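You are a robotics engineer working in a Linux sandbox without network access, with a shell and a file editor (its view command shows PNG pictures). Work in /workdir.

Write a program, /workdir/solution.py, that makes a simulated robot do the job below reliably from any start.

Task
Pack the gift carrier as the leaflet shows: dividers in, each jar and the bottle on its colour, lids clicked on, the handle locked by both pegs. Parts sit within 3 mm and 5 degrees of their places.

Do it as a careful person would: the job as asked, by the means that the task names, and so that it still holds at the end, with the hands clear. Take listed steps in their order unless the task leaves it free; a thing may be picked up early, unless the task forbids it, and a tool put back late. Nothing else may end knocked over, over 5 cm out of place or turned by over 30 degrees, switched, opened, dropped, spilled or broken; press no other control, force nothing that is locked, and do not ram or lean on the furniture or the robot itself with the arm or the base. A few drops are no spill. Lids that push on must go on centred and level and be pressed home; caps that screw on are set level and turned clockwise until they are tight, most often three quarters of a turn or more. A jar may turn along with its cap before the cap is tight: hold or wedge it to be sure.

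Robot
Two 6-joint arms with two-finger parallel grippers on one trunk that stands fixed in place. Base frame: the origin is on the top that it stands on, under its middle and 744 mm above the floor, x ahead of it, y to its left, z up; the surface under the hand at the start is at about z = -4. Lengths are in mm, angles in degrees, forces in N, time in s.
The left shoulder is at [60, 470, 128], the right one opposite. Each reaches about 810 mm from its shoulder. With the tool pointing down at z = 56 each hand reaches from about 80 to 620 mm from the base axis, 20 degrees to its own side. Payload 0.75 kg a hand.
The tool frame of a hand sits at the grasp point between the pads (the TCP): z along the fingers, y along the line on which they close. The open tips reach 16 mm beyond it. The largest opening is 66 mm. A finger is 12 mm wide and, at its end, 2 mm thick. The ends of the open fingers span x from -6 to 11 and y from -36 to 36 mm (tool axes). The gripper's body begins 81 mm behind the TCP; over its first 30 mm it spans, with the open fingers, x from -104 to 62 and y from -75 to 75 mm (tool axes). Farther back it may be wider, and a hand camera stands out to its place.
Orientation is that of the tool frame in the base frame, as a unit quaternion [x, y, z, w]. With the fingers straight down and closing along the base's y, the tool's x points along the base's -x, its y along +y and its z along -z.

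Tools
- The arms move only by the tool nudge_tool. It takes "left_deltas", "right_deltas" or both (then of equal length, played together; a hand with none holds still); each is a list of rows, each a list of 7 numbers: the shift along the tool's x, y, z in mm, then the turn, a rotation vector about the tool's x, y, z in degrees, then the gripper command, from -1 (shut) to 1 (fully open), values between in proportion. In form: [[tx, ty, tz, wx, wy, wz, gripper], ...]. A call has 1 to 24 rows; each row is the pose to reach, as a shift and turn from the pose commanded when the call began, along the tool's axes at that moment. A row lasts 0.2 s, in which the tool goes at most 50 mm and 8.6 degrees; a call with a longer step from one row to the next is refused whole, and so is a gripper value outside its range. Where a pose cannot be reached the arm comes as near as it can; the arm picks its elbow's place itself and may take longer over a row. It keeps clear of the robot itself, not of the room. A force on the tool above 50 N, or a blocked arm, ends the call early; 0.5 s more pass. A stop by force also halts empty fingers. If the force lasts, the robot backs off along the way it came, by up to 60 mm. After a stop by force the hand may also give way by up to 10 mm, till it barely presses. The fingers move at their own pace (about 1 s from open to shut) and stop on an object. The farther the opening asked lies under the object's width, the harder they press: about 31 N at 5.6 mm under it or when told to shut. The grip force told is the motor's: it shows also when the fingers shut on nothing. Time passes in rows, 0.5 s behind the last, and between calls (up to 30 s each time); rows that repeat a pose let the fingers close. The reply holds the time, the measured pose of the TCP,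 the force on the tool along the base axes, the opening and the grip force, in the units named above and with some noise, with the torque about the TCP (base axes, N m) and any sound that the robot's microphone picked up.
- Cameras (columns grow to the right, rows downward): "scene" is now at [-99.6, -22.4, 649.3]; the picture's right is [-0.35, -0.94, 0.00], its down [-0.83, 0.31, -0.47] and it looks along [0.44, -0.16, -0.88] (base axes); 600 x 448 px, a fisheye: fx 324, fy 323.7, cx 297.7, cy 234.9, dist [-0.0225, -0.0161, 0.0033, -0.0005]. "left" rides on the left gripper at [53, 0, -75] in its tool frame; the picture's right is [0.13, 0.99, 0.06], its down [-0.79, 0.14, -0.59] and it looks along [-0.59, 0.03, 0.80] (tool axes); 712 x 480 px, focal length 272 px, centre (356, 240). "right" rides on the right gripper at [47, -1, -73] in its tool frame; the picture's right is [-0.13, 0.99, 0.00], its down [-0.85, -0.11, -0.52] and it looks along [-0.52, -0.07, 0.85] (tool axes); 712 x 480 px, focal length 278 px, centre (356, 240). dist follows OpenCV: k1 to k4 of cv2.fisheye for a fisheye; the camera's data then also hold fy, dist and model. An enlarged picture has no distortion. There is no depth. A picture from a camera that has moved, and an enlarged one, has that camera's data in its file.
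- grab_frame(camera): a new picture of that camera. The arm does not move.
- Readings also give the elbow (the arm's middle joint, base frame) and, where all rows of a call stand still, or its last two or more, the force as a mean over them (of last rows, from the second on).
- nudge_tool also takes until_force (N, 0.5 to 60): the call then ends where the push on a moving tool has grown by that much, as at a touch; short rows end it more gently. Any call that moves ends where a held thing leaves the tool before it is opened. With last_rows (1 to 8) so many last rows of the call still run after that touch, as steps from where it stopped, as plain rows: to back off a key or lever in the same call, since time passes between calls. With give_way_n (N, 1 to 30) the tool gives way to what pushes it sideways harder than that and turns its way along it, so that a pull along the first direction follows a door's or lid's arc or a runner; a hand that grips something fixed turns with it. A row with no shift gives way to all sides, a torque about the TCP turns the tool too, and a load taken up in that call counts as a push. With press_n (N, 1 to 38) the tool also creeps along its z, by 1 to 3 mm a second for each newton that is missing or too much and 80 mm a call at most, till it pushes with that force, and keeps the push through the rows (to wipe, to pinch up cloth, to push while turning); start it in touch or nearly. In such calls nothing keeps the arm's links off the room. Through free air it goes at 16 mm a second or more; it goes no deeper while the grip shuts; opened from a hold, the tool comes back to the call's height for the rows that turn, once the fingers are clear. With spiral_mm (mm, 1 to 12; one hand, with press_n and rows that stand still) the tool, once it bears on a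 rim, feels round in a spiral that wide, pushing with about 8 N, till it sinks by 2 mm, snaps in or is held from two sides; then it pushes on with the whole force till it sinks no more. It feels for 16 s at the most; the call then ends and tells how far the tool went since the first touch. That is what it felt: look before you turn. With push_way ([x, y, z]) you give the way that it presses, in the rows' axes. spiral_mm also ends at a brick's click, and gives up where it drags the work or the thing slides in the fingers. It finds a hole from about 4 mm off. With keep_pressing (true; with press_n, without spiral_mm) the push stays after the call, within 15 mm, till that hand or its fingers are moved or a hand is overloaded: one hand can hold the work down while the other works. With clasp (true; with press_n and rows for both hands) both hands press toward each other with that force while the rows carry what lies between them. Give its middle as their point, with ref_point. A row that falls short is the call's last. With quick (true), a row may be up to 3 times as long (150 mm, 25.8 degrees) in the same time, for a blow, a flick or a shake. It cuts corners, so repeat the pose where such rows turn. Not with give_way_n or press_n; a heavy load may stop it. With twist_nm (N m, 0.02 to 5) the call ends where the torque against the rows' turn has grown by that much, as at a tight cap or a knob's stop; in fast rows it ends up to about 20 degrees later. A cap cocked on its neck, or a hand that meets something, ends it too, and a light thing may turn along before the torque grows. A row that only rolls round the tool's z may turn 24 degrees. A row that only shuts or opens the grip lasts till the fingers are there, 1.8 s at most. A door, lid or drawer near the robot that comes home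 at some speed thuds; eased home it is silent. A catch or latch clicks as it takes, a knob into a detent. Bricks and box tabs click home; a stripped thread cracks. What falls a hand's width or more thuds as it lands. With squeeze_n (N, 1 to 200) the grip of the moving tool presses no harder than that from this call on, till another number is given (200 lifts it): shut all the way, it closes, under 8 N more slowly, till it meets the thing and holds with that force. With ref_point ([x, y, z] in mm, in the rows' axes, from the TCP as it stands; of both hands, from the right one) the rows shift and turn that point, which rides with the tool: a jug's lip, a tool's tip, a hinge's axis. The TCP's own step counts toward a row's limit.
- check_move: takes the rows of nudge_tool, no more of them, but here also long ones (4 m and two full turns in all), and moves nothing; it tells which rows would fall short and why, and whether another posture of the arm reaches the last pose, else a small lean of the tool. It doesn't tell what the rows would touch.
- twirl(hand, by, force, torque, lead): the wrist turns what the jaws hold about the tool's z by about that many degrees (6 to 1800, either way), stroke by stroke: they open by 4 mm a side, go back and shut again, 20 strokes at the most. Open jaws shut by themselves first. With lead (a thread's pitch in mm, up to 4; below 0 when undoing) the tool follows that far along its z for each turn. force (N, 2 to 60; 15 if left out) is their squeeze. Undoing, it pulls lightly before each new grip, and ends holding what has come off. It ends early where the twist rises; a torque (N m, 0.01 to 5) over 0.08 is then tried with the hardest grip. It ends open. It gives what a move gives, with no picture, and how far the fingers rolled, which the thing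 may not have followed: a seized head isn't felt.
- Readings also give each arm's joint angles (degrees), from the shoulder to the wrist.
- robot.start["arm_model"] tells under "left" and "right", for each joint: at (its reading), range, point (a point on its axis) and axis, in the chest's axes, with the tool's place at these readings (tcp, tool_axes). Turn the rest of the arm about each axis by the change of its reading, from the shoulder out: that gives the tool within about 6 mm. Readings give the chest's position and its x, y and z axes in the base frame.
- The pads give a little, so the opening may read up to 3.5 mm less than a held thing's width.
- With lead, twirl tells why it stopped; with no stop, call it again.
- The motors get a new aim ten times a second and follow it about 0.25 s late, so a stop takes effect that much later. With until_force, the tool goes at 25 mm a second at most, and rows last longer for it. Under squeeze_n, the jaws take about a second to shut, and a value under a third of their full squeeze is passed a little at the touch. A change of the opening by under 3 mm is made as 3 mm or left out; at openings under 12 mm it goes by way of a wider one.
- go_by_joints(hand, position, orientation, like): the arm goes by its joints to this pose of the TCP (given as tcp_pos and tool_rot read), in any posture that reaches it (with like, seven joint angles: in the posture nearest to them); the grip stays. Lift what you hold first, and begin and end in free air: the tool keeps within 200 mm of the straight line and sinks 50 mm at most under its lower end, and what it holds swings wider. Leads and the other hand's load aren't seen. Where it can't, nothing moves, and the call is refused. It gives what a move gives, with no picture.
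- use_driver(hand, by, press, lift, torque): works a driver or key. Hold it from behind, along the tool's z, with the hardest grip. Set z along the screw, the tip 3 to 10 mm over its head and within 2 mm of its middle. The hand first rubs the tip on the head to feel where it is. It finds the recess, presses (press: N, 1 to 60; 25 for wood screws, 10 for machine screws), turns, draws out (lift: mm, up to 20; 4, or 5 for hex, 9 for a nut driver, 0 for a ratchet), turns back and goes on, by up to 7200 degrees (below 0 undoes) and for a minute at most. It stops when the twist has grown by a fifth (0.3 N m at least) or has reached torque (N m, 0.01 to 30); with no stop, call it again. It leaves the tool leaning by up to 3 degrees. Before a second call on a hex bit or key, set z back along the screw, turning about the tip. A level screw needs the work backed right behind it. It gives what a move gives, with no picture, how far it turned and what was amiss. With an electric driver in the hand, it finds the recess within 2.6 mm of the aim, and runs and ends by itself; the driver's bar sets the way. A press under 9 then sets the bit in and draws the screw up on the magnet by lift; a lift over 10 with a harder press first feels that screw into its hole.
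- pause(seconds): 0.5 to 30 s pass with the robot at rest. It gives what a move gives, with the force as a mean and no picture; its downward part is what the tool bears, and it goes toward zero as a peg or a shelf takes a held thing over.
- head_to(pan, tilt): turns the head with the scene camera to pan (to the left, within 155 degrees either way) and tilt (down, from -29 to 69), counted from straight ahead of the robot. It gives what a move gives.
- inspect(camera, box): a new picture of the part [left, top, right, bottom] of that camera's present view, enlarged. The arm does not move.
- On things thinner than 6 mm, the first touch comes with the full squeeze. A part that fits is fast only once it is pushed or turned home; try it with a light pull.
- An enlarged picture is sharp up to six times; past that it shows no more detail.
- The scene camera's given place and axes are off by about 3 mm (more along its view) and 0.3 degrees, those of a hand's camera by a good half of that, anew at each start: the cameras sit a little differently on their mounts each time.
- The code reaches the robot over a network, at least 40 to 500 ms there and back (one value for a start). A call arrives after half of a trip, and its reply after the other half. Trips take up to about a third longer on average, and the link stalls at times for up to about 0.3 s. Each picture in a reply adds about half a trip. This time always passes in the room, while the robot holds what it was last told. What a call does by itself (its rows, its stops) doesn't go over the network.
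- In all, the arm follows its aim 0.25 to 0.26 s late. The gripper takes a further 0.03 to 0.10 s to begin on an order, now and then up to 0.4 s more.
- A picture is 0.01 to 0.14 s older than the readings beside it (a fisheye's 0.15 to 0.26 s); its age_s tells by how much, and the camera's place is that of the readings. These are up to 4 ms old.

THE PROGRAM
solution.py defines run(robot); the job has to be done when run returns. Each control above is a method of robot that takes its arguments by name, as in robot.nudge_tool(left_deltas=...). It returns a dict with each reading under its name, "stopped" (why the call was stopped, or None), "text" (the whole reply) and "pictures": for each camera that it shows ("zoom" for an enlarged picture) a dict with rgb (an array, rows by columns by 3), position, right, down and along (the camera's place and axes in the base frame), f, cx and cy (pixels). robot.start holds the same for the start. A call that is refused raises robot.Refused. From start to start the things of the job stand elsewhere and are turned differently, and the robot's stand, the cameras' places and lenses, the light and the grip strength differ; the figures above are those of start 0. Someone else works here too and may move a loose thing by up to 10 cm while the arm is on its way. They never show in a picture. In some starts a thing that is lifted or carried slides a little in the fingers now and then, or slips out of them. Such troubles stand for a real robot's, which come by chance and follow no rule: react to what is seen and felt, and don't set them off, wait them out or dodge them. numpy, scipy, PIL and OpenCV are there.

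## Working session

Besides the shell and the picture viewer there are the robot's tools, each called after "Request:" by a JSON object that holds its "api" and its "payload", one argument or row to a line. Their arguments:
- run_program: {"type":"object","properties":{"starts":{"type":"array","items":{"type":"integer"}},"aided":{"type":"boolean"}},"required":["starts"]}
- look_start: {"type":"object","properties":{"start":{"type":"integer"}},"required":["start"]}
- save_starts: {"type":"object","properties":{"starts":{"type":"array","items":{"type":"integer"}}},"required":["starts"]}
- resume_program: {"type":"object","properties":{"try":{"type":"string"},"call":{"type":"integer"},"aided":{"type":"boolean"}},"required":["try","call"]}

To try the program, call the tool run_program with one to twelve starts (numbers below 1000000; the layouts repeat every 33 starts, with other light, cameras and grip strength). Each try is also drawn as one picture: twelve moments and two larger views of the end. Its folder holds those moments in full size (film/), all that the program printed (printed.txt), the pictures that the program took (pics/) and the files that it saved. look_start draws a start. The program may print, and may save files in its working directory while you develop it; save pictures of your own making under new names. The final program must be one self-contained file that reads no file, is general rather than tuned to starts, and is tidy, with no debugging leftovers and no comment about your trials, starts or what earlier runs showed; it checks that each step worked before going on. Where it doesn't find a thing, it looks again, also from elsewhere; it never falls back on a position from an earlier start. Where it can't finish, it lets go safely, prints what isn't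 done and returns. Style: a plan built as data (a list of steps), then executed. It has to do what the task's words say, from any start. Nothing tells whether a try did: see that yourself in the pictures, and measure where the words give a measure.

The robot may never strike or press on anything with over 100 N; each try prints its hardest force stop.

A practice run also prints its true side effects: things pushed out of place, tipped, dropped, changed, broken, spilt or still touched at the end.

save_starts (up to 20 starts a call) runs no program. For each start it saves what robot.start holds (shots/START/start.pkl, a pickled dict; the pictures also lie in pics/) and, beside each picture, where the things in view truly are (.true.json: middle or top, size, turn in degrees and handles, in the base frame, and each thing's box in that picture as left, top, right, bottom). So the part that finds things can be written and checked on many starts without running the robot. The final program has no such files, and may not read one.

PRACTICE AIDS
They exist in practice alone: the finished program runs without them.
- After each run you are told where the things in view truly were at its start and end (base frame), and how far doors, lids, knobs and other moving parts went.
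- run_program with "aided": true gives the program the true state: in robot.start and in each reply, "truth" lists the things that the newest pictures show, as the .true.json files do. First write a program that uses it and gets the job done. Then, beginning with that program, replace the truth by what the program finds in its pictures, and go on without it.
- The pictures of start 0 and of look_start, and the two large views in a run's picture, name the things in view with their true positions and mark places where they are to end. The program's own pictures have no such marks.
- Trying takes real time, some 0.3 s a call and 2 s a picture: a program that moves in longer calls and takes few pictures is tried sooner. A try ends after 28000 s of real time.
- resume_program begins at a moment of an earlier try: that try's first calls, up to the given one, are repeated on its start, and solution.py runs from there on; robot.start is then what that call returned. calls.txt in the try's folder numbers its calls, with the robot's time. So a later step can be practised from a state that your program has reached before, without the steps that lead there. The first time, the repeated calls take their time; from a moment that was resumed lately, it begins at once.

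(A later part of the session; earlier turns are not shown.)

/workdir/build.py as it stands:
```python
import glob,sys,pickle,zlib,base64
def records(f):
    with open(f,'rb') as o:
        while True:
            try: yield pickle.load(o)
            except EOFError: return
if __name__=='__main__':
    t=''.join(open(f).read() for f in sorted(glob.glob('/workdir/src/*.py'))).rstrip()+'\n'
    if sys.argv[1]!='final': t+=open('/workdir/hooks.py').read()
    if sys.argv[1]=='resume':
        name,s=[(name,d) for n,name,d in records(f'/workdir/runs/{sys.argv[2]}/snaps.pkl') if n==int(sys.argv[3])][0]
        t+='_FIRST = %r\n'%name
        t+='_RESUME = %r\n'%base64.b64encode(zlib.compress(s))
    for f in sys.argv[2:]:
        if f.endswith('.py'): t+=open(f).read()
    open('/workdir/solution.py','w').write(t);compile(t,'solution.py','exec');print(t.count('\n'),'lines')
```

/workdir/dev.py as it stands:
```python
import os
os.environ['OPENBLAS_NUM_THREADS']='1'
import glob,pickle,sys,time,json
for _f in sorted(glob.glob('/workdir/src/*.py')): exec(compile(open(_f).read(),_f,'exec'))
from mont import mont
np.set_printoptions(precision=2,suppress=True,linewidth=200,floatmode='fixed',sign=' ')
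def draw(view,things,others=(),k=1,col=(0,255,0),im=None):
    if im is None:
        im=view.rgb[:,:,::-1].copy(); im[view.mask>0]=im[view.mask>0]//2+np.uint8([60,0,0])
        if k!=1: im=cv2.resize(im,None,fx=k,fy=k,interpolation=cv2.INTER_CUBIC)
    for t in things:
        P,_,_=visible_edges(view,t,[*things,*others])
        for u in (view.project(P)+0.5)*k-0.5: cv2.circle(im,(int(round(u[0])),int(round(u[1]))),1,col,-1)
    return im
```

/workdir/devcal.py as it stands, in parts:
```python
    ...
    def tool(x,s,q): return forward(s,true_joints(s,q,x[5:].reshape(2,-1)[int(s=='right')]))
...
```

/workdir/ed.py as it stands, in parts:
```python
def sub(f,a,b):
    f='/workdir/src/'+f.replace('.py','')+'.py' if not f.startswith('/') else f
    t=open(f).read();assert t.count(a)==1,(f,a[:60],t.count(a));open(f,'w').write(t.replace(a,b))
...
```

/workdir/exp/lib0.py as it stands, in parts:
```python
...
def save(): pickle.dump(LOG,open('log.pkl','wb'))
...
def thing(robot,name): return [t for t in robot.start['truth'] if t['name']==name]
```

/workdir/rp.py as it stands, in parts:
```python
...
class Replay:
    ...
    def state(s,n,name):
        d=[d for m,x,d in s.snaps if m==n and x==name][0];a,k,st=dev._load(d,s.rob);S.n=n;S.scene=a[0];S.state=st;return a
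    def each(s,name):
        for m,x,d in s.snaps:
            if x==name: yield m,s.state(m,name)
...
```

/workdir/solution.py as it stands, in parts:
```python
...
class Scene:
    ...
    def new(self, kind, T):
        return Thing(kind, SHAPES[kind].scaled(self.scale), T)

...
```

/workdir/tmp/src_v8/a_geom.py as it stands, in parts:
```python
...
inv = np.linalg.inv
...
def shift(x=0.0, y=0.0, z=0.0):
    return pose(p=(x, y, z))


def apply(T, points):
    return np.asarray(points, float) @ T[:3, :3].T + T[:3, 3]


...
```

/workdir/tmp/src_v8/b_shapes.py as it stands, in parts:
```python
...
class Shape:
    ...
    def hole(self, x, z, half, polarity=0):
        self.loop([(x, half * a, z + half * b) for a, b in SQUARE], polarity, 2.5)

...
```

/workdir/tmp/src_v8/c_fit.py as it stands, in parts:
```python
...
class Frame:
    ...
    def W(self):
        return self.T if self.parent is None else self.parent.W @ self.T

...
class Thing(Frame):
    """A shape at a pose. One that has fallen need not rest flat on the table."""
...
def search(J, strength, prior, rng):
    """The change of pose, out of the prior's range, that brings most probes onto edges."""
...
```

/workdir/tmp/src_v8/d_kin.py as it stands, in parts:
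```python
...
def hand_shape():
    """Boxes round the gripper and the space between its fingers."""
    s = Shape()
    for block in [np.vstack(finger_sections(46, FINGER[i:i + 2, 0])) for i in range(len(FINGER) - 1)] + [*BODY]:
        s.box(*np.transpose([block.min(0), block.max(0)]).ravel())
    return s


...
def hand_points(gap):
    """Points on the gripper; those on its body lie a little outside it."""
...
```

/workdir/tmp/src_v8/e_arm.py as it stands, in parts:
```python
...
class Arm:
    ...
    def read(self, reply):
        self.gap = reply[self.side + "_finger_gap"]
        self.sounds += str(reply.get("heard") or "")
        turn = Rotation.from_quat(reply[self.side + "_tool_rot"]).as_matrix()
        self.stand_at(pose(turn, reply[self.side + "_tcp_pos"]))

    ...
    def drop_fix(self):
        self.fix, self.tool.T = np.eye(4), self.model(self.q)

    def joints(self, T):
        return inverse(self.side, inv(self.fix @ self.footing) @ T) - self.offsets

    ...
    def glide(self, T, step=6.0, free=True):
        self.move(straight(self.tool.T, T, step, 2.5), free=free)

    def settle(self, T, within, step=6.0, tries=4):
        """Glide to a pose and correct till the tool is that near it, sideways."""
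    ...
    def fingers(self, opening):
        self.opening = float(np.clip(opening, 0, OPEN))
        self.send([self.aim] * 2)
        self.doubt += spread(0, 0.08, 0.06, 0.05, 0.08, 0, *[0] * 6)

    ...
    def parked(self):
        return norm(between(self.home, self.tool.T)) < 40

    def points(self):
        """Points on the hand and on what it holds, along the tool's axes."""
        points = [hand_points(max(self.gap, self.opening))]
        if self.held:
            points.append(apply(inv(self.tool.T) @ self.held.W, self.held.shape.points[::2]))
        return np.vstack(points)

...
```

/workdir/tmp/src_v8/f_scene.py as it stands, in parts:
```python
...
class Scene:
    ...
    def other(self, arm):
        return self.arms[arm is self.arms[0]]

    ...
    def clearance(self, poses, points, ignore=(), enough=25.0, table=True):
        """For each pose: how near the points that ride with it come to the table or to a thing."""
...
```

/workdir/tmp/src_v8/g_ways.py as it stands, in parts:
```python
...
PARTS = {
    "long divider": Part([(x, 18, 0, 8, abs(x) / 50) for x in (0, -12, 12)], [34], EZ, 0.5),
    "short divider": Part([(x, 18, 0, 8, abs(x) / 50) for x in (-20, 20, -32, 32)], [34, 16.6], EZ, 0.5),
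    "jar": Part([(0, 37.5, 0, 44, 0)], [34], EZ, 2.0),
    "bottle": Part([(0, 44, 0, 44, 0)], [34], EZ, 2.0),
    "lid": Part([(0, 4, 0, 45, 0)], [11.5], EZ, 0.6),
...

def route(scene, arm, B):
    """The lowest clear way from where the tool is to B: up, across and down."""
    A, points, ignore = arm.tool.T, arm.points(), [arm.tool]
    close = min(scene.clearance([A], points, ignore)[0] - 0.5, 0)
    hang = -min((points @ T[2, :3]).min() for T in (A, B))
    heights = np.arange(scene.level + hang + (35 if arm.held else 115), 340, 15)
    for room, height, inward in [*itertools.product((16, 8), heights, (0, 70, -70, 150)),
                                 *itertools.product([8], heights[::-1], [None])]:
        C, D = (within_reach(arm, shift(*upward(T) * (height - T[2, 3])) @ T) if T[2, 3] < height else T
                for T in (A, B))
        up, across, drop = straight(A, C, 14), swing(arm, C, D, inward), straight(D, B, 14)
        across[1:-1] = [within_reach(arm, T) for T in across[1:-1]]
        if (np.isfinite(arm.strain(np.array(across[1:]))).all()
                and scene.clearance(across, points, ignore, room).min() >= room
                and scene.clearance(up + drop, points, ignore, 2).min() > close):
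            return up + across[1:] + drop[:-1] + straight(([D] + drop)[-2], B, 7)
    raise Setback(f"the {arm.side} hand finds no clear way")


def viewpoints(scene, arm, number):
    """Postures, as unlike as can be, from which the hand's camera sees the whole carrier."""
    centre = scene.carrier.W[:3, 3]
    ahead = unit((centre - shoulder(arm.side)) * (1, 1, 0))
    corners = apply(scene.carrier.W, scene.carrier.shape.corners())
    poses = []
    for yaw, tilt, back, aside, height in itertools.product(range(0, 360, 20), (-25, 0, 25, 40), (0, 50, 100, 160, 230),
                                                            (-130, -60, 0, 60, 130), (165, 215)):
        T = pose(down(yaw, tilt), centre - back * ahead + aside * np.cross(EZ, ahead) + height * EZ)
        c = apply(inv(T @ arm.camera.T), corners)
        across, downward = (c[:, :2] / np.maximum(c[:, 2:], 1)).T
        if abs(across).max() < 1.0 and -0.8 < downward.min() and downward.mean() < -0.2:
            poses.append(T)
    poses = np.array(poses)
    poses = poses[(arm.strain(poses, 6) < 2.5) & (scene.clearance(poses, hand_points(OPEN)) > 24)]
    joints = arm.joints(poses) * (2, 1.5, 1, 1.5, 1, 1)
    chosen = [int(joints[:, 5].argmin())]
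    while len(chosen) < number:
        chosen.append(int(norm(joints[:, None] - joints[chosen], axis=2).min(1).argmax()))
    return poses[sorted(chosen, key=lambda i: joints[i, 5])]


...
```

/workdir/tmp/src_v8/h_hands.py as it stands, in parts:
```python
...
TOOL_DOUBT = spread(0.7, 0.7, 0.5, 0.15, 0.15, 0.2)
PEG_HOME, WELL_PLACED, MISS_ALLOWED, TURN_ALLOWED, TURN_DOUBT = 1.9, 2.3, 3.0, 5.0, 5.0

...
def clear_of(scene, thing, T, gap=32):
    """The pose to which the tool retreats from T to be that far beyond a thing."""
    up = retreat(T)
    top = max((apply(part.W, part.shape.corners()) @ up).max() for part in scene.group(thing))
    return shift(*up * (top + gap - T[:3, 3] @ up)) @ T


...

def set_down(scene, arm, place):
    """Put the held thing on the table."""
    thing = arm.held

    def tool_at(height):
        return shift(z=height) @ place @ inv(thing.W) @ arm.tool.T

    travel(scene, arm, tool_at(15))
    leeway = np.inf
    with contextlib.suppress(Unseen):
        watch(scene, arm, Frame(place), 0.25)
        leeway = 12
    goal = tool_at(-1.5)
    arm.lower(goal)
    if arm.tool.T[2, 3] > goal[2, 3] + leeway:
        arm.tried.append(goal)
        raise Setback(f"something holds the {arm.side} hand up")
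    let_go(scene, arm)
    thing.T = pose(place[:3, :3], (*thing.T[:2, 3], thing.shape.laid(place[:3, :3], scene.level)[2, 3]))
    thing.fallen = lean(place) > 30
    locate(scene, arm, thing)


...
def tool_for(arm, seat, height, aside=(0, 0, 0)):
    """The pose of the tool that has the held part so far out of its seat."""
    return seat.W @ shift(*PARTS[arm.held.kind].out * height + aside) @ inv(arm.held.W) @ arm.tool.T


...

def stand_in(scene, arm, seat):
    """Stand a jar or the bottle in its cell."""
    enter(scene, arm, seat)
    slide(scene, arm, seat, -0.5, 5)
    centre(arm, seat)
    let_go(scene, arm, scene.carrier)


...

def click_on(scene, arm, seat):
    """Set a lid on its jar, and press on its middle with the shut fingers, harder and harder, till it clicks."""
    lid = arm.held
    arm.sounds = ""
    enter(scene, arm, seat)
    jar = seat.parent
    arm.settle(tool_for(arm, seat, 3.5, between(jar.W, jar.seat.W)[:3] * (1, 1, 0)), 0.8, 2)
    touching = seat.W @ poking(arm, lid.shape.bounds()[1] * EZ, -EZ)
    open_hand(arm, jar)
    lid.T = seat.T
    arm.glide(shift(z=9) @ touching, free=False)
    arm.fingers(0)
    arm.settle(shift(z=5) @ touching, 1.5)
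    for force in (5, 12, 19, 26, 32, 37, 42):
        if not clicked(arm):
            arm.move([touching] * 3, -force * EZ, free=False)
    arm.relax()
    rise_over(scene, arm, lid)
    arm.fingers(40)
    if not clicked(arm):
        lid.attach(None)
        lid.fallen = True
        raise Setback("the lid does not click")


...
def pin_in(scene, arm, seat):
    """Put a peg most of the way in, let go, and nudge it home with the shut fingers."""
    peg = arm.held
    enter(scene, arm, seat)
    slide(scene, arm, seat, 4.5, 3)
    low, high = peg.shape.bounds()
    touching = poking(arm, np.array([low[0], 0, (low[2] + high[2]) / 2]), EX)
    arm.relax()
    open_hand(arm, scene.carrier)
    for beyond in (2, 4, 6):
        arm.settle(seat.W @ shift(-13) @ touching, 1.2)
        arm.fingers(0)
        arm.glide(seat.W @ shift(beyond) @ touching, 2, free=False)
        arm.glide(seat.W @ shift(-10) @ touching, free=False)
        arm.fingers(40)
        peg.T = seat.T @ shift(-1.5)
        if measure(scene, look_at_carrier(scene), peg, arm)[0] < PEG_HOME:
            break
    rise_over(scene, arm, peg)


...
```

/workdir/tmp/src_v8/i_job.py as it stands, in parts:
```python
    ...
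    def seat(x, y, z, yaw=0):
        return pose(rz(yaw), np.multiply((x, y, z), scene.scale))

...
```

```bash
cd /workdir && cat rp.py; cat > t83.py <<'E'
from rp import *
r=Replay(sys.argv[1]);scene,arm,seat=r.state(int(sys.argv[2]),'pin_in')
for a in scene.arms: a.hand=Thing('hand',hand_shape(),np.eye(4),a.tool)
mouths = np.multiply(PARTS[arm.held.kind].mouths, scene.scale)
B=tool_for(arm, seat, mouths[0] + 12);arm.drop_fix()
P=route(scene,arm,B)
hp=apply(inv(arm.tool.T) @ arm.held.W, arm.held.shape.points)
c1=scene.clearance(P,hp,[arm.tool]);c2=scene.clearance(P,hand_points(arm.gap),[arm.tool])
for T,a,b in zip(P,c1,c2): print(T[:3,3].round(),'%.1f %.1f'%(a,b),arm.joints(T).round())
E
./py t83.py 053_start157 618
```

```text
from dev import *
from build import records
exec(compile(open('/workdir/hooks.py').read(),'hooks.py','exec'),sys.modules['dev'].__dict__)
from dev import *
import dev
S=dev._S;S.save=False;S.out='/dev/null'
class Diverged(Exception): pass
class Replay:
    Refused=RuntimeError
    def __init__(s,run):
        s.run=run;s.R={n:(name,k,r) for n,name,k,r in records(f'runs/{run}/replies.pkl')}
        f=f"shots/{run.split('start')[1]}/start.pkl"
        s.start=s.R[0][2] if 0 in s.R else pickle.load(open(f,'rb')) if os.path.exists(f) else None
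        s.snaps=list(records(f'runs/{run}/snaps.pkl')) if os.path.exists(f'runs/{run}/snaps.pkl') else []
        ns=[n for n in s.R if n and s.R[n][2]['pictures']];fs=sorted((f for f in glob.glob(f'runs/{run}/pics/*.png') if '/000_' not in f),key=lambda f:int(f.split('/')[-1].split('_')[0]))
        if len(ns)!=len(fs): print('pics',len(ns),len(fs))
        s.files=dict(zip(ns[::-1],fs[::-1]))
        s.rob=dev._Rob(s)
    def reply(s,n):
        name,k,r=s.R[n];r=dict(r);r['pictures']={c:dict(p,n=n,rgb=cv2.imread(s.files[n])[:,:,::-1].copy()) for c,p in r['pictures'].items()};return r
    def pic(s,n): return list(s.reply(n)['pictures'].values())[0]
    def __getattr__(s,name):
        def call(**k):
            if S.n+1 not in s.R or s.R[S.n+1][0]!=name: raise Diverged(name)
            return s.reply(S.n+1)
        return call
    def state(s,n,name):
        d=[d for m,x,d in s.snaps if m==n and x==name][0];a,k,st=dev._load(d,s.rob);S.n=n;S.scene=a[0];S.state=st;return a
    def each(s,name):
        for m,x,d in s.snaps:
            if x==name: yield m,s.state(m,name)
VIEWS=[]
dev._patch(View,'__init__',None,lambda s,*a:(VIEWS.append(s),VIEWS.__delitem__(slice(0,-12))))
def crop(view,things,k=2,pad=25,others=None,gamma=.7):
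    im=draw(view,things,S.scene.things if others is None else others,k)
    uv=view.project(apply(things[0].W,things[0].shape.points));a=np.clip(uv.min(0)-pad,0,view.size-40)*k;b=np.clip(uv.max(0)+pad,40,view.size)*k
    im=im[int(a[1]):int(b[1]),int(a[0]):int(b[0])];return np.ascontiguousarray((255*(im/255)**gamma).astype(np.uint8))
def fitw(im,w=460,h=400):
    k=min(w/im.shape[1],h/im.shape[0]);return cv2.resize(im,None,fx=k,fy=k,interpolation=cv2.INTER_AREA if k<1 else cv2.INTER_CUBIC)
[ 291.00  156.00   58.00] 25.0 23.4 [-55.00   8.00 116.00   3.00  46.00 -11.00]
[ 291.00  156.00   71.00] 25.0 25.0 [-55.00   6.00 114.00   3.00  48.00 -11.00]
[ 291.00  156.00   85.00] 25.0 25.0 [-55.00   5.00 113.00   3.00  51.00 -11.00]
[ 291.00  156.00   98.00] 25.0 25.0 [-55.00   4.00 112.00   3.00  53.00 -11.00]
[ 291.00  156.00  111.00] 25.0 25.0 [-55.00   3.00 110.00   3.00  56.00 -11.00]
[ 291.00  156.00  125.00] 25.0 25.0 [-55.00   2.00 109.00   3.00  58.00 -11.00]
[ 291.00  156.00  138.00] 25.0 25.0 [-55.00   1.00 107.00   3.00  61.00 -11.00]
[ 291.00  156.00  151.00] 25.0 25.0 [-55.00   0.00 105.00   3.00  63.00 -10.00]
[ 291.00  156.00  165.00] 25.0 25.0 [-55.00  -0.00 104.00   3.00  66.00 -10.00]
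[ 291.00  156.00  178.00] 25.0 25.0 [-55.00  -1.00 102.00   3.00  68.00 -10.00]
[ 291.00  156.00  191.00] 25.0 25.0 [-55.00  -1.00  99.00   3.00  71.00 -10.00]
[ 291.00  156.00  205.00] 25.0 25.0 [-55.00  -1.00  97.00   3.00  73.00 -10.00]
[ 291.00  156.00  218.00] 25.0 25.0 [-55.00  -2.00  95.00   3.00  76.00 -10.00]
[ 291.00  156.00  231.00] 25.0 25.0 [-55.00  -2.00  92.00   3.00  78.00 -10.00]
[ 291.00  156.00  245.00] 25.0 25.0 [-55.00  -2.00  90.00   3.00  81.00 -10.00]
[ 291.00  156.00  258.00] 25.0 25.0 [-55.00  -1.00  87.00   3.00  83.00 -10.00]
[ 269.00  159.00  258.00] 25.0 25.0 [-57.00  -4.00  90.00   2.00  83.00  -6.00]
[ 249.00  162.00  258.00] 25.0 25.0 [-59.00  -7.00  93.00   1.00  82.00  -1.00]
[ 228.00  167.00  258.00] 25.0 25.0 [-61.00 -10.00  96.00   0.00  82.00   3.00]
[ 209.00  173.00  258.00] 25.0 25.0 [-63.00 -12.00  99.00  -1.00  82.00   7.00]
[ 191.00  179.00  258.00] 25.0 25.0 [-65.00 -15.00 101.00  -2.00  82.00  11.00]
[ 173.00  187.00  258.00] 25.0 25.0 [-66.00 -17.00 104.00  -2.00  83.00  16.00]
[ 172.00  190.00  245.00] 25.0 25.0 [-66.00 -18.00 107.00  -2.00  80.00  16.00]
[ 171.00  193.00  232.00] 25.0 25.0 [-66.00 -19.00 110.00  -2.00  78.00  16.00]
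[ 169.00  195.00  218.00] 25.0 25.0 [-66.00 -19.00 113.00  -2.00  75.00  16.00]
[ 168.00  198.00  205.00] 25.0 25.0 [-66.00 -19.00 116.00  -3.00  73.00  16.00]
[ 167.00  200.00  192.00] 25.0 25.0 [-66.00 -20.00 118.00  -3.00  70.00  16.00]
[ 166.00  203.00  179.00] 25.0 25.0 [-66.00 -20.00 121.00  -3.00  68.00  17.00]
[ 165.00  205.00  165.00] 25.0 25.0 [-66.00 -20.00 124.00  -3.00  65.00  17.00]
[ 164.00  208.00  152.00] 17.2 24.7 [-66.00 -20.00 126.00  -3.00  63.00  17.00]
[ 162.00  211.00  139.00] 4.5 19.8 [-66.00 -19.00 128.00  -3.00  60.00  17.00]
[ 161.00  213.00  125.00] 0.6 20.9 [-66.00 -19.00 131.00  -3.00  57.00  17.00]
[ 160.00  216.00  112.00] 2.9 21.8 [-66.00 -18.00 133.00  -3.00  54.00  18.00]
[ 159.00  218.00   99.00] 5.7 23.3 [-66.00 -18.00 135.00  -3.00  52.00  18.00]
[ 158.00  221.00   86.00] 8.4 24.5 [-66.00 -17.00 137.00  -3.00  49.00  18.00]
[ 157.00  223.00   72.00] 11.1 25.0 [-66.00 -16.00 139.00  -4.00  45.00  18.00]
[ 156.00  226.00   59.00] 12.2 25.0 [-66.00 -14.00 141.00  -4.00  42.00  19.00]
[ 154.00  229.00   46.00] 9.3 25.0 [-66.00 -13.00 143.00  -4.00  39.00  19.00]
[ 154.00  230.00   39.00] 10.6 22.3 [-66.00 -12.00 144.00  -4.00  37.00  20.00]
[ 153.00  231.00   33.00] 12.0 15.7 [-66.00 -11.00 145.00  -5.00  36.00  20.00]
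```

```bash
cd /workdir && cat > e79.py <<'E'
from ed import *
sub('src/g_ways.py','''    close = min(scene.clearance([A], points, ignore)[0] - 0.5, 0)
''','''    at_start, at_end = scene.clearance([A, B], points, ignore) - 0.5
''')
sub('src/g_ways.py','''    for room, height, inward in [*itertools.product((16, 8), heights, (0, 70, -70, 150)),
                                 *itertools.product([8], heights[::-1], [None])]:
''','''    for beside, room, height, inward in [*itertools.product((5, 0), (16, 8), heights, (0, 70, -70, 150)),
                                         *itertools.product([0], [8], heights[::-1], [None])]:
''')
sub('src/g_ways.py','''scene.clearance(up + drop, points, ignore, 2).min() > close):''','''scene.clearance(up + drop, points, ignore, 7).min() > min(beside, at_start, max(at_end, 0))):''')
sub('src/h_hands.py','''    """Put a peg most of the way in, let go, and nudge it home with the shut fingers."""''','''    """Put a peg most of the way in, let go, and nudge it home with the shut fingers.
    They slant upward, and to either side in turn, since a peg that droops or lies askew binds in its hole."""''')
sub('src/h_hands.py','''    for beyond in (2, 4, 6):
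        arm.settle(seat.W @ shift(-13) @ touching, 1.2)
        arm.fingers(0)
        arm.glide(seat.W @ shift(beyond) @ touching, 2, free=False)
        arm.glide(seat.W @ shift(-10) @ touching, free=False)
''','''    for beyond, aside in ((2, 0), (3, 0.25), (3, -0.25), (5, 0)):
        way = np.array([1, aside, 0.25])
        arm.settle(seat.W @ shift(*-13 * way) @ touching, 1.2)
        arm.fingers(0)
        arm.glide(seat.W @ shift(*beyond * way) @ touching, 2, free=False)
        arm.glide(seat.W @ shift(-10) @ touching, free=False)
''')
sub('src/h_hands.py','= 1.9, 2.3, 3.0','= 1.25, 2.3, 3.0')
E
python3 e79.py && python3 build.py dev && ./py t83.py 053_start157 618; grep -n "def clearance" -A22 src/f_scene.py
cat > t84.py <<'E'
from rp import *
import time
src=open('tmp/src_v8/g_ways.py').read();a=src.index('def route');b=src.index('def viewpoints')
exec(src[a:b].replace('def route','def old_route'),dev.__dict__)
def both(run,n,name,scene,arm,B):
    out=[]
    for f in (dev.old_route,dev.route):
        t=time.process_time()
        try: P=f(scene,arm,B)
        except Setback: P=None
        out.append((P,time.process_time()-t))
    (P,t0),(Q,t1)=out
    same=(P is None)==(Q is None) and (P is None or len(P)==len(Q) and np.allclose(P,Q))
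    if not same or t1>t0+1:
        d=lambda P:None if P is None else '%d z%.0f c%.1f'%(len(P),max(T[2,3] for T in P),scene.clearance(P,arm.points(),[arm.tool]).min())
        print(run,n,name,arm.side,arm.held and arm.held.kind,d(P),'->',d(Q),'%.1f %.1f'%(t0,t1),flush=True)
N=0
for run in sys.argv[1:]:
    r=Replay(run)
    for name in ('take','slot_in','stand_in','click_on','pin_in','set_down'):
        for n,a in r.each(name):
            scene=a[0]
            for x in scene.arms: x.hand=Thing('hand',hand_shape(),np.eye(4),x.tool)
            arm=a[1].arm if name=='take' else a[1]
            o=scene.other(arm);arm.drop_fix();o.drop_fix()
            if not o.parked() and not o.held: both(run,n,'park',scene,o,o.home);N+=1;continue
            if name=='take': c=a[1];B=clear_of(scene,c.thing,c.thing.W@c.taken,42 if c.thing.fallen else 32)
            elif name=='set_down': B=shift(z=15)@a[2]@inv(arm.held.W)@arm.tool.T
            else: B=tool_for(arm,a[2],PARTS[arm.held.kind].mouths[0]*scene.scale+12)
            both(run,n,name,scene,arm,B);N+=1
print(N,'routes')
E
nproc; ls runs | grep -E "^(048|050|051|053)_" | OMP_NUM_THREADS=1 xargs -P4 -n9 ./py t84.py
```

```text
381:    def clearance(self, poses, points, ignore=(), enough=25.0, table=True):
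382-        """For each pose: how near the points that ride with it come to the table or to a thing."""
383-        poses = np.asarray(poses)
384-        world = points @ poses[:, :3, :3].transpose(0, 2, 1) + poses[:, None, :3, 3]
385-        gap = np.minimum(world[..., 2] - (self.level if table else -np.inf), enough)
386-        first, last = world.min((0, 1)), world.max((0, 1))
387-        for thing in self.solids():
388-            corners = apply(thing.W, thing.shape.corners())
389-            low, high = corners.min(0) - enough, corners.max(0) + enough
390-            if (first < high).all() and (last > low).all() and not any(frame in ignore for frame in thing.chain()):
391-                near = (world[..., 0] > low[0]) & (world[..., 1] > low[1]) & (world < high).all(-1)
392-                if near.any():
393-                    gap[near] = np.minimum(gap[near], thing.shape.distance(apply(inv(thing.W), world[near])))
394-        return gap.min(1)
395-
396-
2
341 routes
331 routes
332 routes
354 routesTraceback (most recent call last):
  File "/workdir/e79.py", line 2, in <module>
    sub('src/g_ways.py','''    close = min(scene.clearance([A], points, ignore)[0] - 0.5, 0)
    ~~~^^^^^^^^^^^^^^^^^^^^^^^^^^^^^^^^^^^^^^^^^^^^^^^^^^^^^^^^^^^^^^^^^^^^^^^^^^^^^^^^^^^^^
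    ''','''    at_start, at_end = scene.clearance([A, B], points, ignore) - 0.5
    ^^^^^^^^^^^^^^^^^^^^^^^^^^^^^^^^^^^^^^^^^^^^^^^^^^^^^^^^^^^^^^^^^^^^^^^^^^^
    ''')
    ^^^^
  File "/workdir/ed.py", line 3, in sub
    t=open(f).read();assert t.count(a)==1,(f,a[:60],t.count(a));open(f,'w').write(t.replace(a,b))
      ~~~~^^^
FileNotFoundError: [Errno 2] No such file or directory: '/workdir/src/src/g_ways.py'
```

```bash
cd /workdir && sed -i "s#'src/#'#" e79.py && python3 e79.py && python3 build.py dev && ./py t83.py 053_start157 618 && ls runs | grep -E "^(048|050|051|053)_" | OMP_NUM_THREADS=1 timeout 560 xargs -P2 -n18 ./py t84.py
```

```text
2556 lines
[ 291.00  156.00   58.00] 25.0 23.4 [-55.00   8.00 116.00   3.00  46.00 -11.00]
[ 291.00  156.00   72.00] 25.0 25.0 [-55.00   6.00 114.00   3.00  48.00 -11.00]
[ 291.00  156.00   85.00] 25.0 25.0 [-55.00   5.00 113.00   3.00  51.00 -11.00]
[ 291.00  156.00   99.00] 25.0 25.0 [-55.00   4.00 112.00   3.00  53.00 -11.00]
[ 291.00  156.00  113.00] 25.0 25.0 [-55.00   3.00 110.00   3.00  56.00 -11.00]
[ 291.00  156.00  126.00] 25.0 25.0 [-55.00   2.00 109.00   3.00  58.00 -11.00]
[ 291.00  156.00  140.00] 25.0 25.0 [-55.00   1.00 107.00   3.00  61.00 -10.00]
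[ 291.00  156.00  153.00] 25.0 25.0 [-55.00   0.00 105.00   3.00  64.00 -10.00]
[ 291.00  156.00  167.00] 25.0 25.0 [-55.00  -0.00 103.00   3.00  66.00 -10.00]
[ 291.00  156.00  181.00] 25.0 25.0 [-55.00  -1.00 101.00   3.00  69.00 -10.00]
[ 291.00  156.00  194.00] 25.0 25.0 [-55.00  -1.00  99.00   3.00  71.00 -10.00]
[ 291.00  156.00  208.00] 25.0 25.0 [-55.00  -1.00  97.00   3.00  74.00 -10.00]
[ 291.00  156.00  221.00] 25.0 25.0 [-55.00  -2.00  94.00   3.00  76.00 -10.00]
[ 291.00  156.00  235.00] 25.0 25.0 [-55.00  -2.00  92.00   3.00  79.00 -10.00]
[ 291.00  156.00  249.00] 25.0 25.0 [-55.00  -2.00  89.00   3.00  81.00 -10.00]
[ 291.00  156.00  262.00] 25.0 25.0 [-55.00  -1.00  86.00   3.00  84.00 -10.00]
[ 291.00  156.00  276.00] 25.0 25.0 [-55.00  -1.00  83.00   3.00  87.00 -10.00]
[ 291.00  156.00  289.00] 25.0 25.0 [-55.00  -1.00  80.00   3.00  90.00 -10.00]
[ 291.00  156.00  303.00] 25.0 25.0 [-55.00  -0.00  77.00   3.00  92.00 -10.00]
[ 268.00  160.00  303.00] 25.0 25.0 [-57.00  -3.00  80.00   2.00  92.00  -6.00]
[ 247.00  164.00  303.00] 25.0 25.0 [-59.00  -6.00  84.00   1.00  91.00  -2.00]
[ 226.00  170.00  303.00] 25.0 25.0 [-61.00  -9.00  87.00   0.00  91.00   3.00]
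[ 206.00  177.00  303.00] 25.0 25.0 [-63.00 -12.00  90.00  -1.00  91.00   7.00]
[ 188.00  185.00  303.00] 25.0 25.0 [-65.00 -15.00  93.00  -2.00  91.00  11.00]
[ 170.00  195.00  303.00] 25.0 25.0 [-66.00 -18.00  95.00  -2.00  92.00  15.00]
[ 169.00  197.00  290.00] 25.0 25.0 [-66.00 -19.00  99.00  -2.00  89.00  15.00]
[ 168.00  198.00  276.00] 25.0 25.0 [-66.00 -19.00 102.00  -2.00  87.00  15.00]
[ 167.00  200.00  263.00] 25.0 25.0 [-66.00 -20.00 105.00  -2.00  84.00  16.00]
[ 166.00  202.00  249.00] 25.0 25.0 [-66.00 -21.00 108.00  -2.00  82.00  16.00]
[ 166.00  204.00  235.00] 25.0 25.0 [-66.00 -21.00 111.00  -2.00  79.00  16.00]
[ 165.00  206.00  222.00] 25.0 25.0 [-66.00 -21.00 114.00  -2.00  77.00  16.00]
[ 164.00  207.00  208.00] 25.0 25.0 [-66.00 -22.00 117.00  -3.00  74.00  16.00]
[ 163.00  209.00  195.00] 25.0 25.0 [-66.00 -22.00 119.00  -3.00  71.00  16.00]
[ 162.00  211.00  181.00] 25.0 25.0 [-66.00 -22.00 122.00  -3.00  69.00  17.00]
[ 161.00  213.00  168.00] 25.0 25.0 [-66.00 -21.00 124.00  -3.00  66.00  17.00]
[ 161.00  215.00  154.00] 20.5 25.0 [-66.00 -21.00 127.00  -3.00  63.00  17.00]
[ 160.00  217.00  141.00] 8.7 25.0 [-66.00 -21.00 129.00  -3.00  61.00  17.00]
[ 159.00  218.00  127.00] 6.1 25.0 [-66.00 -20.00 132.00  -3.00  58.00  17.00]
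[ 158.00  220.00  114.00] 7.6 25.0 [-66.00 -20.00 134.00  -3.00  55.00  18.00]
[ 157.00  222.00  100.00] 9.6 25.0 [-66.00 -19.00 136.00  -3.00  52.00  18.00]
[ 157.00  224.00   87.00] 11.6 25.0 [-66.00 -18.00 138.00  -3.00  49.00  18.00]
[ 156.00  226.00   73.00] 13.5 25.0 [-66.00 -16.00 140.00  -4.00  46.00  18.00]
[ 155.00  228.00   60.00] 13.5 25.0 [-66.00 -15.00 142.00  -4.00  42.00  19.00]
[ 154.00  229.00   46.00] 10.1 25.0 [-66.00 -13.00 143.00  -4.00  39.00  19.00]
[ 154.00  230.00   39.00] 11.0 22.4 [-66.00 -12.00 144.00  -4.00  37.00  20.00]
[ 153.00  231.00   33.00] 12.0 15.7 [-66.00 -11.00 145.00  -5.00  36.00  20.00]
048_start60 637 take left None 42 z315 c0.1 -> 42 z315 c0.1 0.2 2.0
048_start60 649 take left None None -> None 2.2 4.0
048_start91 622 pin_in left peg 44 z289 c0.1 -> 50 z334 c7.5 1.2 1.5
053_start124 597 pin_in left peg 40 z259 c0.7 -> 46 z304 c6.2 0.9 1.2
053_start157 618 pin_in left peg 40 z258 c0.6 -> 46 z303 c6.1 0.9 1.2
053_start190 653 pin_in left peg 60 z303 c3.6 -> 63 z333 c7.5 1.1 1.4
695 routes
663 routes
```

```bash
cd /workdir && grep -l "wall" e*.py t*.py 2>/dev/null | head; grep -h "to_wall =\|toward the wall" e*.py | cut -c1-200; cat > t85.py <<'E'
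import sys,glob,os,numpy as np
from build import records
for d in sorted(glob.glob('runs/*')):
    if not os.path.exists(d+'/replies.pkl'): continue
    best=(0,);st=[]
    for n,name,k,r in records(d+'/replies.pkl'):
        if 'left_elbow' in r:
            q=r['left_joint angles'];e=(r['left_elbow'][1],n,np.round(r['left_elbow']).tolist(),np.round(q[:2]).tolist())
            best=max(best,e)
            if r.get('stopped') and 'left the tool' not in r['stopped'] and 'left' in r['stopped']: st.append((e[1:],r['stopped'][:70]))
    if best[0]>535: print(d[5:],best[1:],st[:3])
E
python3 t85.py
```

```text
e77.py
    the left upper arm leans back too far toward the wall beside the table, or where the mast is in the way."""
    to_wall = 10 * (16.5 - (side == "left") * np.sin(waist * RAD) * upper)
```

```bash
cd /workdir && cat > t85.py <<'E'
import sys,glob,os,re,numpy as np
from build import records
for d in sorted(glob.glob('runs/*')):
    if not os.path.exists(d+'/replies.pkl'): continue
    best=(0,);st=[]
    for n,name,k,r in records(d+'/replies.pkl'):
        m=re.search(r'left_elbow: (\[.*?\])',r.get('text',''));j=re.search(r'left_joint angles: (\[.*?\])',r.get('text',''))
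        if m:
            el=eval(m[1]);q=eval(j[1]);e=(el[1],n,el,q[:2],np.round(r['left_force']).tolist())
            best=max(best,e)
            if r.get('stopped') and 'left the tool' not in r['stopped'] and el[1]>500: st.append((e[1:],r['stopped'][:90]))
    if best[0]>497 or st: print(d[5:],best[1:],st[:2])
E
python3 t85.py | cut -c1-330 | tail -50
```

```text
041_start66 (23, [1.0, 502.8, 426.1], [29.6, -24.0], [4.0, -2.0, 0.0]) []
041_start67 (20, [-66.3, 510.9, 403.8], [17.8, -37.0], [2.0, -0.0, 2.0]) []
041_start69 (20, [-77.0, 521.1, 397.1], [20.4, -39.8], [3.0, -2.0, 1.0]) []
041_start70 (22, [-28.1, 503.1, 419.0], [20.7, -29.2], [3.0, -1.0, -0.0]) []
041_start71 (20, [-29.1, 514.1, 416.8], [26.2, -30.2], [2.0, -2.0, 2.0]) []
041_start72 (20, [-29.1, 514.0, 417.0], [26.5, -30.2], [2.0, -2.0, 1.0]) []
041_start73 (21, [-16.8, 514.9, 419.9], [30.4, -28.3], [3.0, -2.0, 1.0]) []
041_start75 (626, [23.1, 499.1, 429.9], [37.7, -20.1], [3.0, -2.0, 3.0]) []
042_start78 (20, [9.0, 499.0, 428.0], [29.3, -22.3], [3.0, -1.0, 1.0]) []
042_start79 (21, [-32.1, 515.0, 415.9], [25.9, -30.7], [3.0, -1.0, 1.0]) []
042_start80 (20, [-12.9, 509.9, 421.9], [29.0, -27.0], [3.0, -2.0, 0.0]) []
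042_start81 (20, [-20.9, 508.0, 421.0], [25.0, -28.2], [3.0, -2.0, -0.0]) []
042_start82 (18, [12.1, 506.0, 427.9], [36.8, -22.6], [3.0, -2.0, 2.0]) []
042_start83 (19, [22.1, 500.0, 430.1], [38.9, -20.3], [1.0, -2.0, 0.0]) []
044_start23 (20, [-40.1, 506.9, 414.9], [20.0, -31.6], [3.0, -1.0, 1.0]) []
044_start25 (14, [127.1, 515.2, 423.1], [146.0, -26.6], [-3.0, -3.0, 1.0]) []
044_start26 (90, [18.2, 499.0, 429.9], [35.3, -20.8], [0.0, 0.0, -4.0]) []
044_start27 (18, [4.1, 514.0, 424.9], [38.4, -24.7], [2.0, -2.0, 1.0]) []
046_start23 (20, [-41.1, 507.0, 415.2], [20.1, -31.7], [3.0, -0.0, 0.0]) []
046_start25 (14, [128.1, 515.2, 423.1], [146.2, -26.7], [-2.0, -2.0, 1.0]) []
046_start56 (22, [-47.0, 522.9, 409.1], [26.3, -34.3], [3.0, -2.0, 0.0]) []
046_start58 (14, [124.0, 514.0, 424.1], [145.4, -25.9], [-3.0, -2.0, 1.0]) []
048_start53 (362, [2.9, 500.0, 427.0], [27.7, -23.3], [-2.0, 1.0, -1.0]) []
048_start54 (17, [38.1, 500.0, 432.0], [53.9, -18.2], [2.0, -4.0, 1.0]) []
048_start55 (22, [-32.0, 503.9, 418.1], [20.3, -29.9], [4.0, -1.0, 1.0]) []
048_start57 (18, [-41.9, 519.3, 412.0], [25.6, -32.9], [2.0, -2.0, 2.0]) []
048_start59 (20, [-14.9, 507.2, 422.0], [26.4, -27.2], [3.0, -3.0, 1.0]) []
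048_start60 (18, [1.1, 497.1, 427.0], [24.4, -23.4], [3.0, -2.0, 2.0]) []
048_start61 (20, [-50.0, 512.9, 409.7], [21.4, -33.9], [3.0, -2.0, 1.0]) []
048_start62 (21, [2.0, 509.0, 426.1], [33.9, -24.5], [2.0, -2.0, 0.0]) []
048_start89 (22, [-41.1, 504.0, 415.0], [18.5, -31.5], [2.0, -1.0, 1.0]) []
048_start91 (14, [126.1, 517.1, 423.0], [144.8, -26.6], [-2.0, -3.0, 0.0]) []
050_start101 (20, [-1.1, 505.1, 426.1], [29.8, -24.6], [3.0, -3.0, 0.0]) []
050_start103 (22, [-29.9, 504.1, 417.9], [20.4, -29.6], [2.0, -1.0, 1.0]) []
050_start104 (21, [26.0, 503.9, 430.1], [45.1, -20.2], [1.0, -1.0, -0.0]) []
050_start105 (20, [-25.0, 514.0, 419.0], [27.4, -29.4], [2.0, -3.0, 0.0]) []
050_start106 (21, [18.8, 500.9, 430.1], [37.0, -20.9], [4.0, -4.0, 1.0]) []
050_start93 (18, [8.9, 513.7, 425.8], [40.4, -24.0], [2.0, -2.0, 2.0]) []
050_start99 (18, [16.9, 510.9, 428.0], [43.7, -22.4], [2.0, -2.0, 1.0]) []
051_start109 (18, [44.0, 499.9, 431.9], [61.5, -17.7], [2.0, -3.0, 1.0]) []
051_start111 (20, [5.9, 499.0, 427.7], [28.3, -22.7], [2.0, -2.0, 1.0]) []
051_start114 (634, [-2.1, 499.9, 426.1], [26.2, -24.2], [-2.0, 1.0, -3.0]) []
051_start115 (18, [-55.9, 521.2, 406.0], [23.6, -35.7], [2.0, -1.0, 3.0]) []
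051_start116 (21, [-2.9, 517.2, 423.9], [36.7, -26.0], [1.0, -2.0, 1.0]) []
051_start118 (20, [-8.9, 511.0, 423.2], [30.9, -26.5], [3.0, -1.0, 1.0]) []
053_start122 (18, [38.1, 498.1, 432.0], [51.3, -17.9], [2.0, -3.0, 1.0]) []
053_start124 (14, [124.0, 516.0, 423.9], [144.4, -26.0], [-3.0, -2.0, 2.0]) []
053_start157 (14, [123.1, 513.9, 423.8], [144.8, -25.8], [-3.0, -3.0, 1.0]) []
053_start190 (655, [35.1, 523.0, 428.0], [64.7, -22.3], [1.0, -2.0, 2.0]) []
053_start223 (14, [127.1, 514.0, 423.0], [146.6, -26.4], [-2.0, -2.0, 1.0]) []
```

```bash
cd /workdir && python3 t85.py > tmp/t85.out; grep -v "\[\]$" tmp/t85.out | cut -c1-400; echo; sort -t, -k3 -n -r tmp/t85.out | head -8 | cut -c1-200; grep -l -i "wall" runs/*/solution.py | head -3; grep -n -i "wall" runs/0{10,15,20,25,30,35,40}_*/solution.py | grep -i "lean\|elbow\|upper" | cut -c1-200 | awk -F: '!s[$3]++' | head
```

```text
053_start190 (655, [35.1, 523.0, 428.0], [64.7, -22.3], [1.0, -2.0, 2.0]) []
046_start56 (22, [-47.0, 522.9, 409.1], [26.3, -34.3], [3.0, -2.0, 0.0]) []
051_start115 (18, [-55.9, 521.2, 406.0], [23.6, -35.7], [2.0, -1.0, 3.0]) []
041_start69 (20, [-77.0, 521.1, 397.1], [20.4, -39.8], [3.0, -2.0, 1.0]) []
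048_start57 (18, [-41.9, 519.3, 412.0], [25.6, -32.9], [2.0, -2.0, 2.0]) []
051_start116 (21, [-2.9, 517.2, 423.9], [36.7, -26.0], [1.0, -2.0, 1.0]) []
048_start91 (14, [126.1, 517.1, 423.0], [144.8, -26.6], [-2.0, -3.0, 0.0]) []
016_start5 (246, [-47.0, 516.1, 411.0], [23.3, -33.6], [-0.0, 1.0, 2.0]) []
runs/023_start16/solution.py
runs/023_start19/solution.py
runs/023_start39/solution.py
runs/025_start35/solution.py:833:    or where the left upper arm leans back too far toward the wall beside the table."""
runs/025_start35/solution.py:835:    to_wall = (side == "left") * np.sin(waist * RAD) * upper
```

```bash
cd /workdir && grep -n -i "wall" runs/023_start16/solution.py runs/025_start35/solution.py | cut -c1-220; grep -h "stopped\|blocked" runs/02[0-4]_*/printed.txt | grep -v "left the tool" | cut -c1-200 | sort | uniq -c | head; grep -l "blocked\|force" runs/0[0-4]*/printed.txt | head -20; ls runs/053_start157/pics | grep png | head -24 | tr '\n' ' '; python3 - <<'E'
from PIL import Image
import glob
fs=sorted(glob.glob('runs/053_start157/pics/*scene.png'))[:3]+sorted(glob.glob('runs/053_start157/pics/*left.png'))[:6]
W=Image.new('RGB',(3*600,3*420))
for i,f in enumerate(fs):
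    im=Image.open(f).convert('RGB');im.thumbnail((600,420));W.paste(im,(i%3*600,i//3*420))
W.save('tmp/v.png');print(fs)
E
```

```text
runs/023_start16/solution.py:767:    or where the left upper arm leans back too far toward the wall beside the table."""
runs/023_start16/solution.py:769:    to_wall = (side == "left") * np.sin(waist * RAD) * upper
runs/023_start16/solution.py:771:                       170 - abs(last), 165 - abs(waist), 10 * (16.5 - to_wall)], axis=0) > spare
runs/025_start35/solution.py:833:    or where the left upper arm leans back too far toward the wall beside the table."""
runs/025_start35/solution.py:835:    to_wall = (side == "left") * np.sin(waist * RAD) * upper
runs/025_start35/solution.py:837:                       170 - abs(last), 165 - abs(waist), 10 * (16.5 - to_wall)], axis=0) > spare
      1 short divider 1: the left arm was stopped: stopped in row 10 (left hand): the force on the tool passed its limit at 54 N (the readings are from after the stop); the commanded pose is now the measured 
runs/002_start0/printed.txt
runs/003_start0/printed.txt
runs/008_start7/printed.txt
runs/016_start5/printed.txt
runs/022_start39/printed.txt
runs/031_start43/printed.txt
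runs/046_start23/printed.txt
runs/046_start56/printed.txt
000_left.png 000_right.png 000_scene.png 005_scene.png 006_zoom.png 007_zoom.png 008_zoom.png 009_zoom.png 010_zoom.png 011_zoom.png 015_left.png 018_left.png 020_left.png 023_left.png 025_left.png 028_left.png 030_left.png 035_right.png 038_right.png 040_right.png 043_right.png 045_right.png 048_right.png 052_right.png ['runs/053_start157/pics/000_scene.png', 'runs/053_start157/pics/005_scene.png', 'runs/053_start157/pics/000_left.png', 'runs/053_start157/pics/015_left.png', 'runs/053_start157/pics/018_left.png', 'runs/053_start157/pics/020_left.png', 'runs/053_start157/pics/023_left.png', 'runs/053_start157/pics/025_left.png']
```

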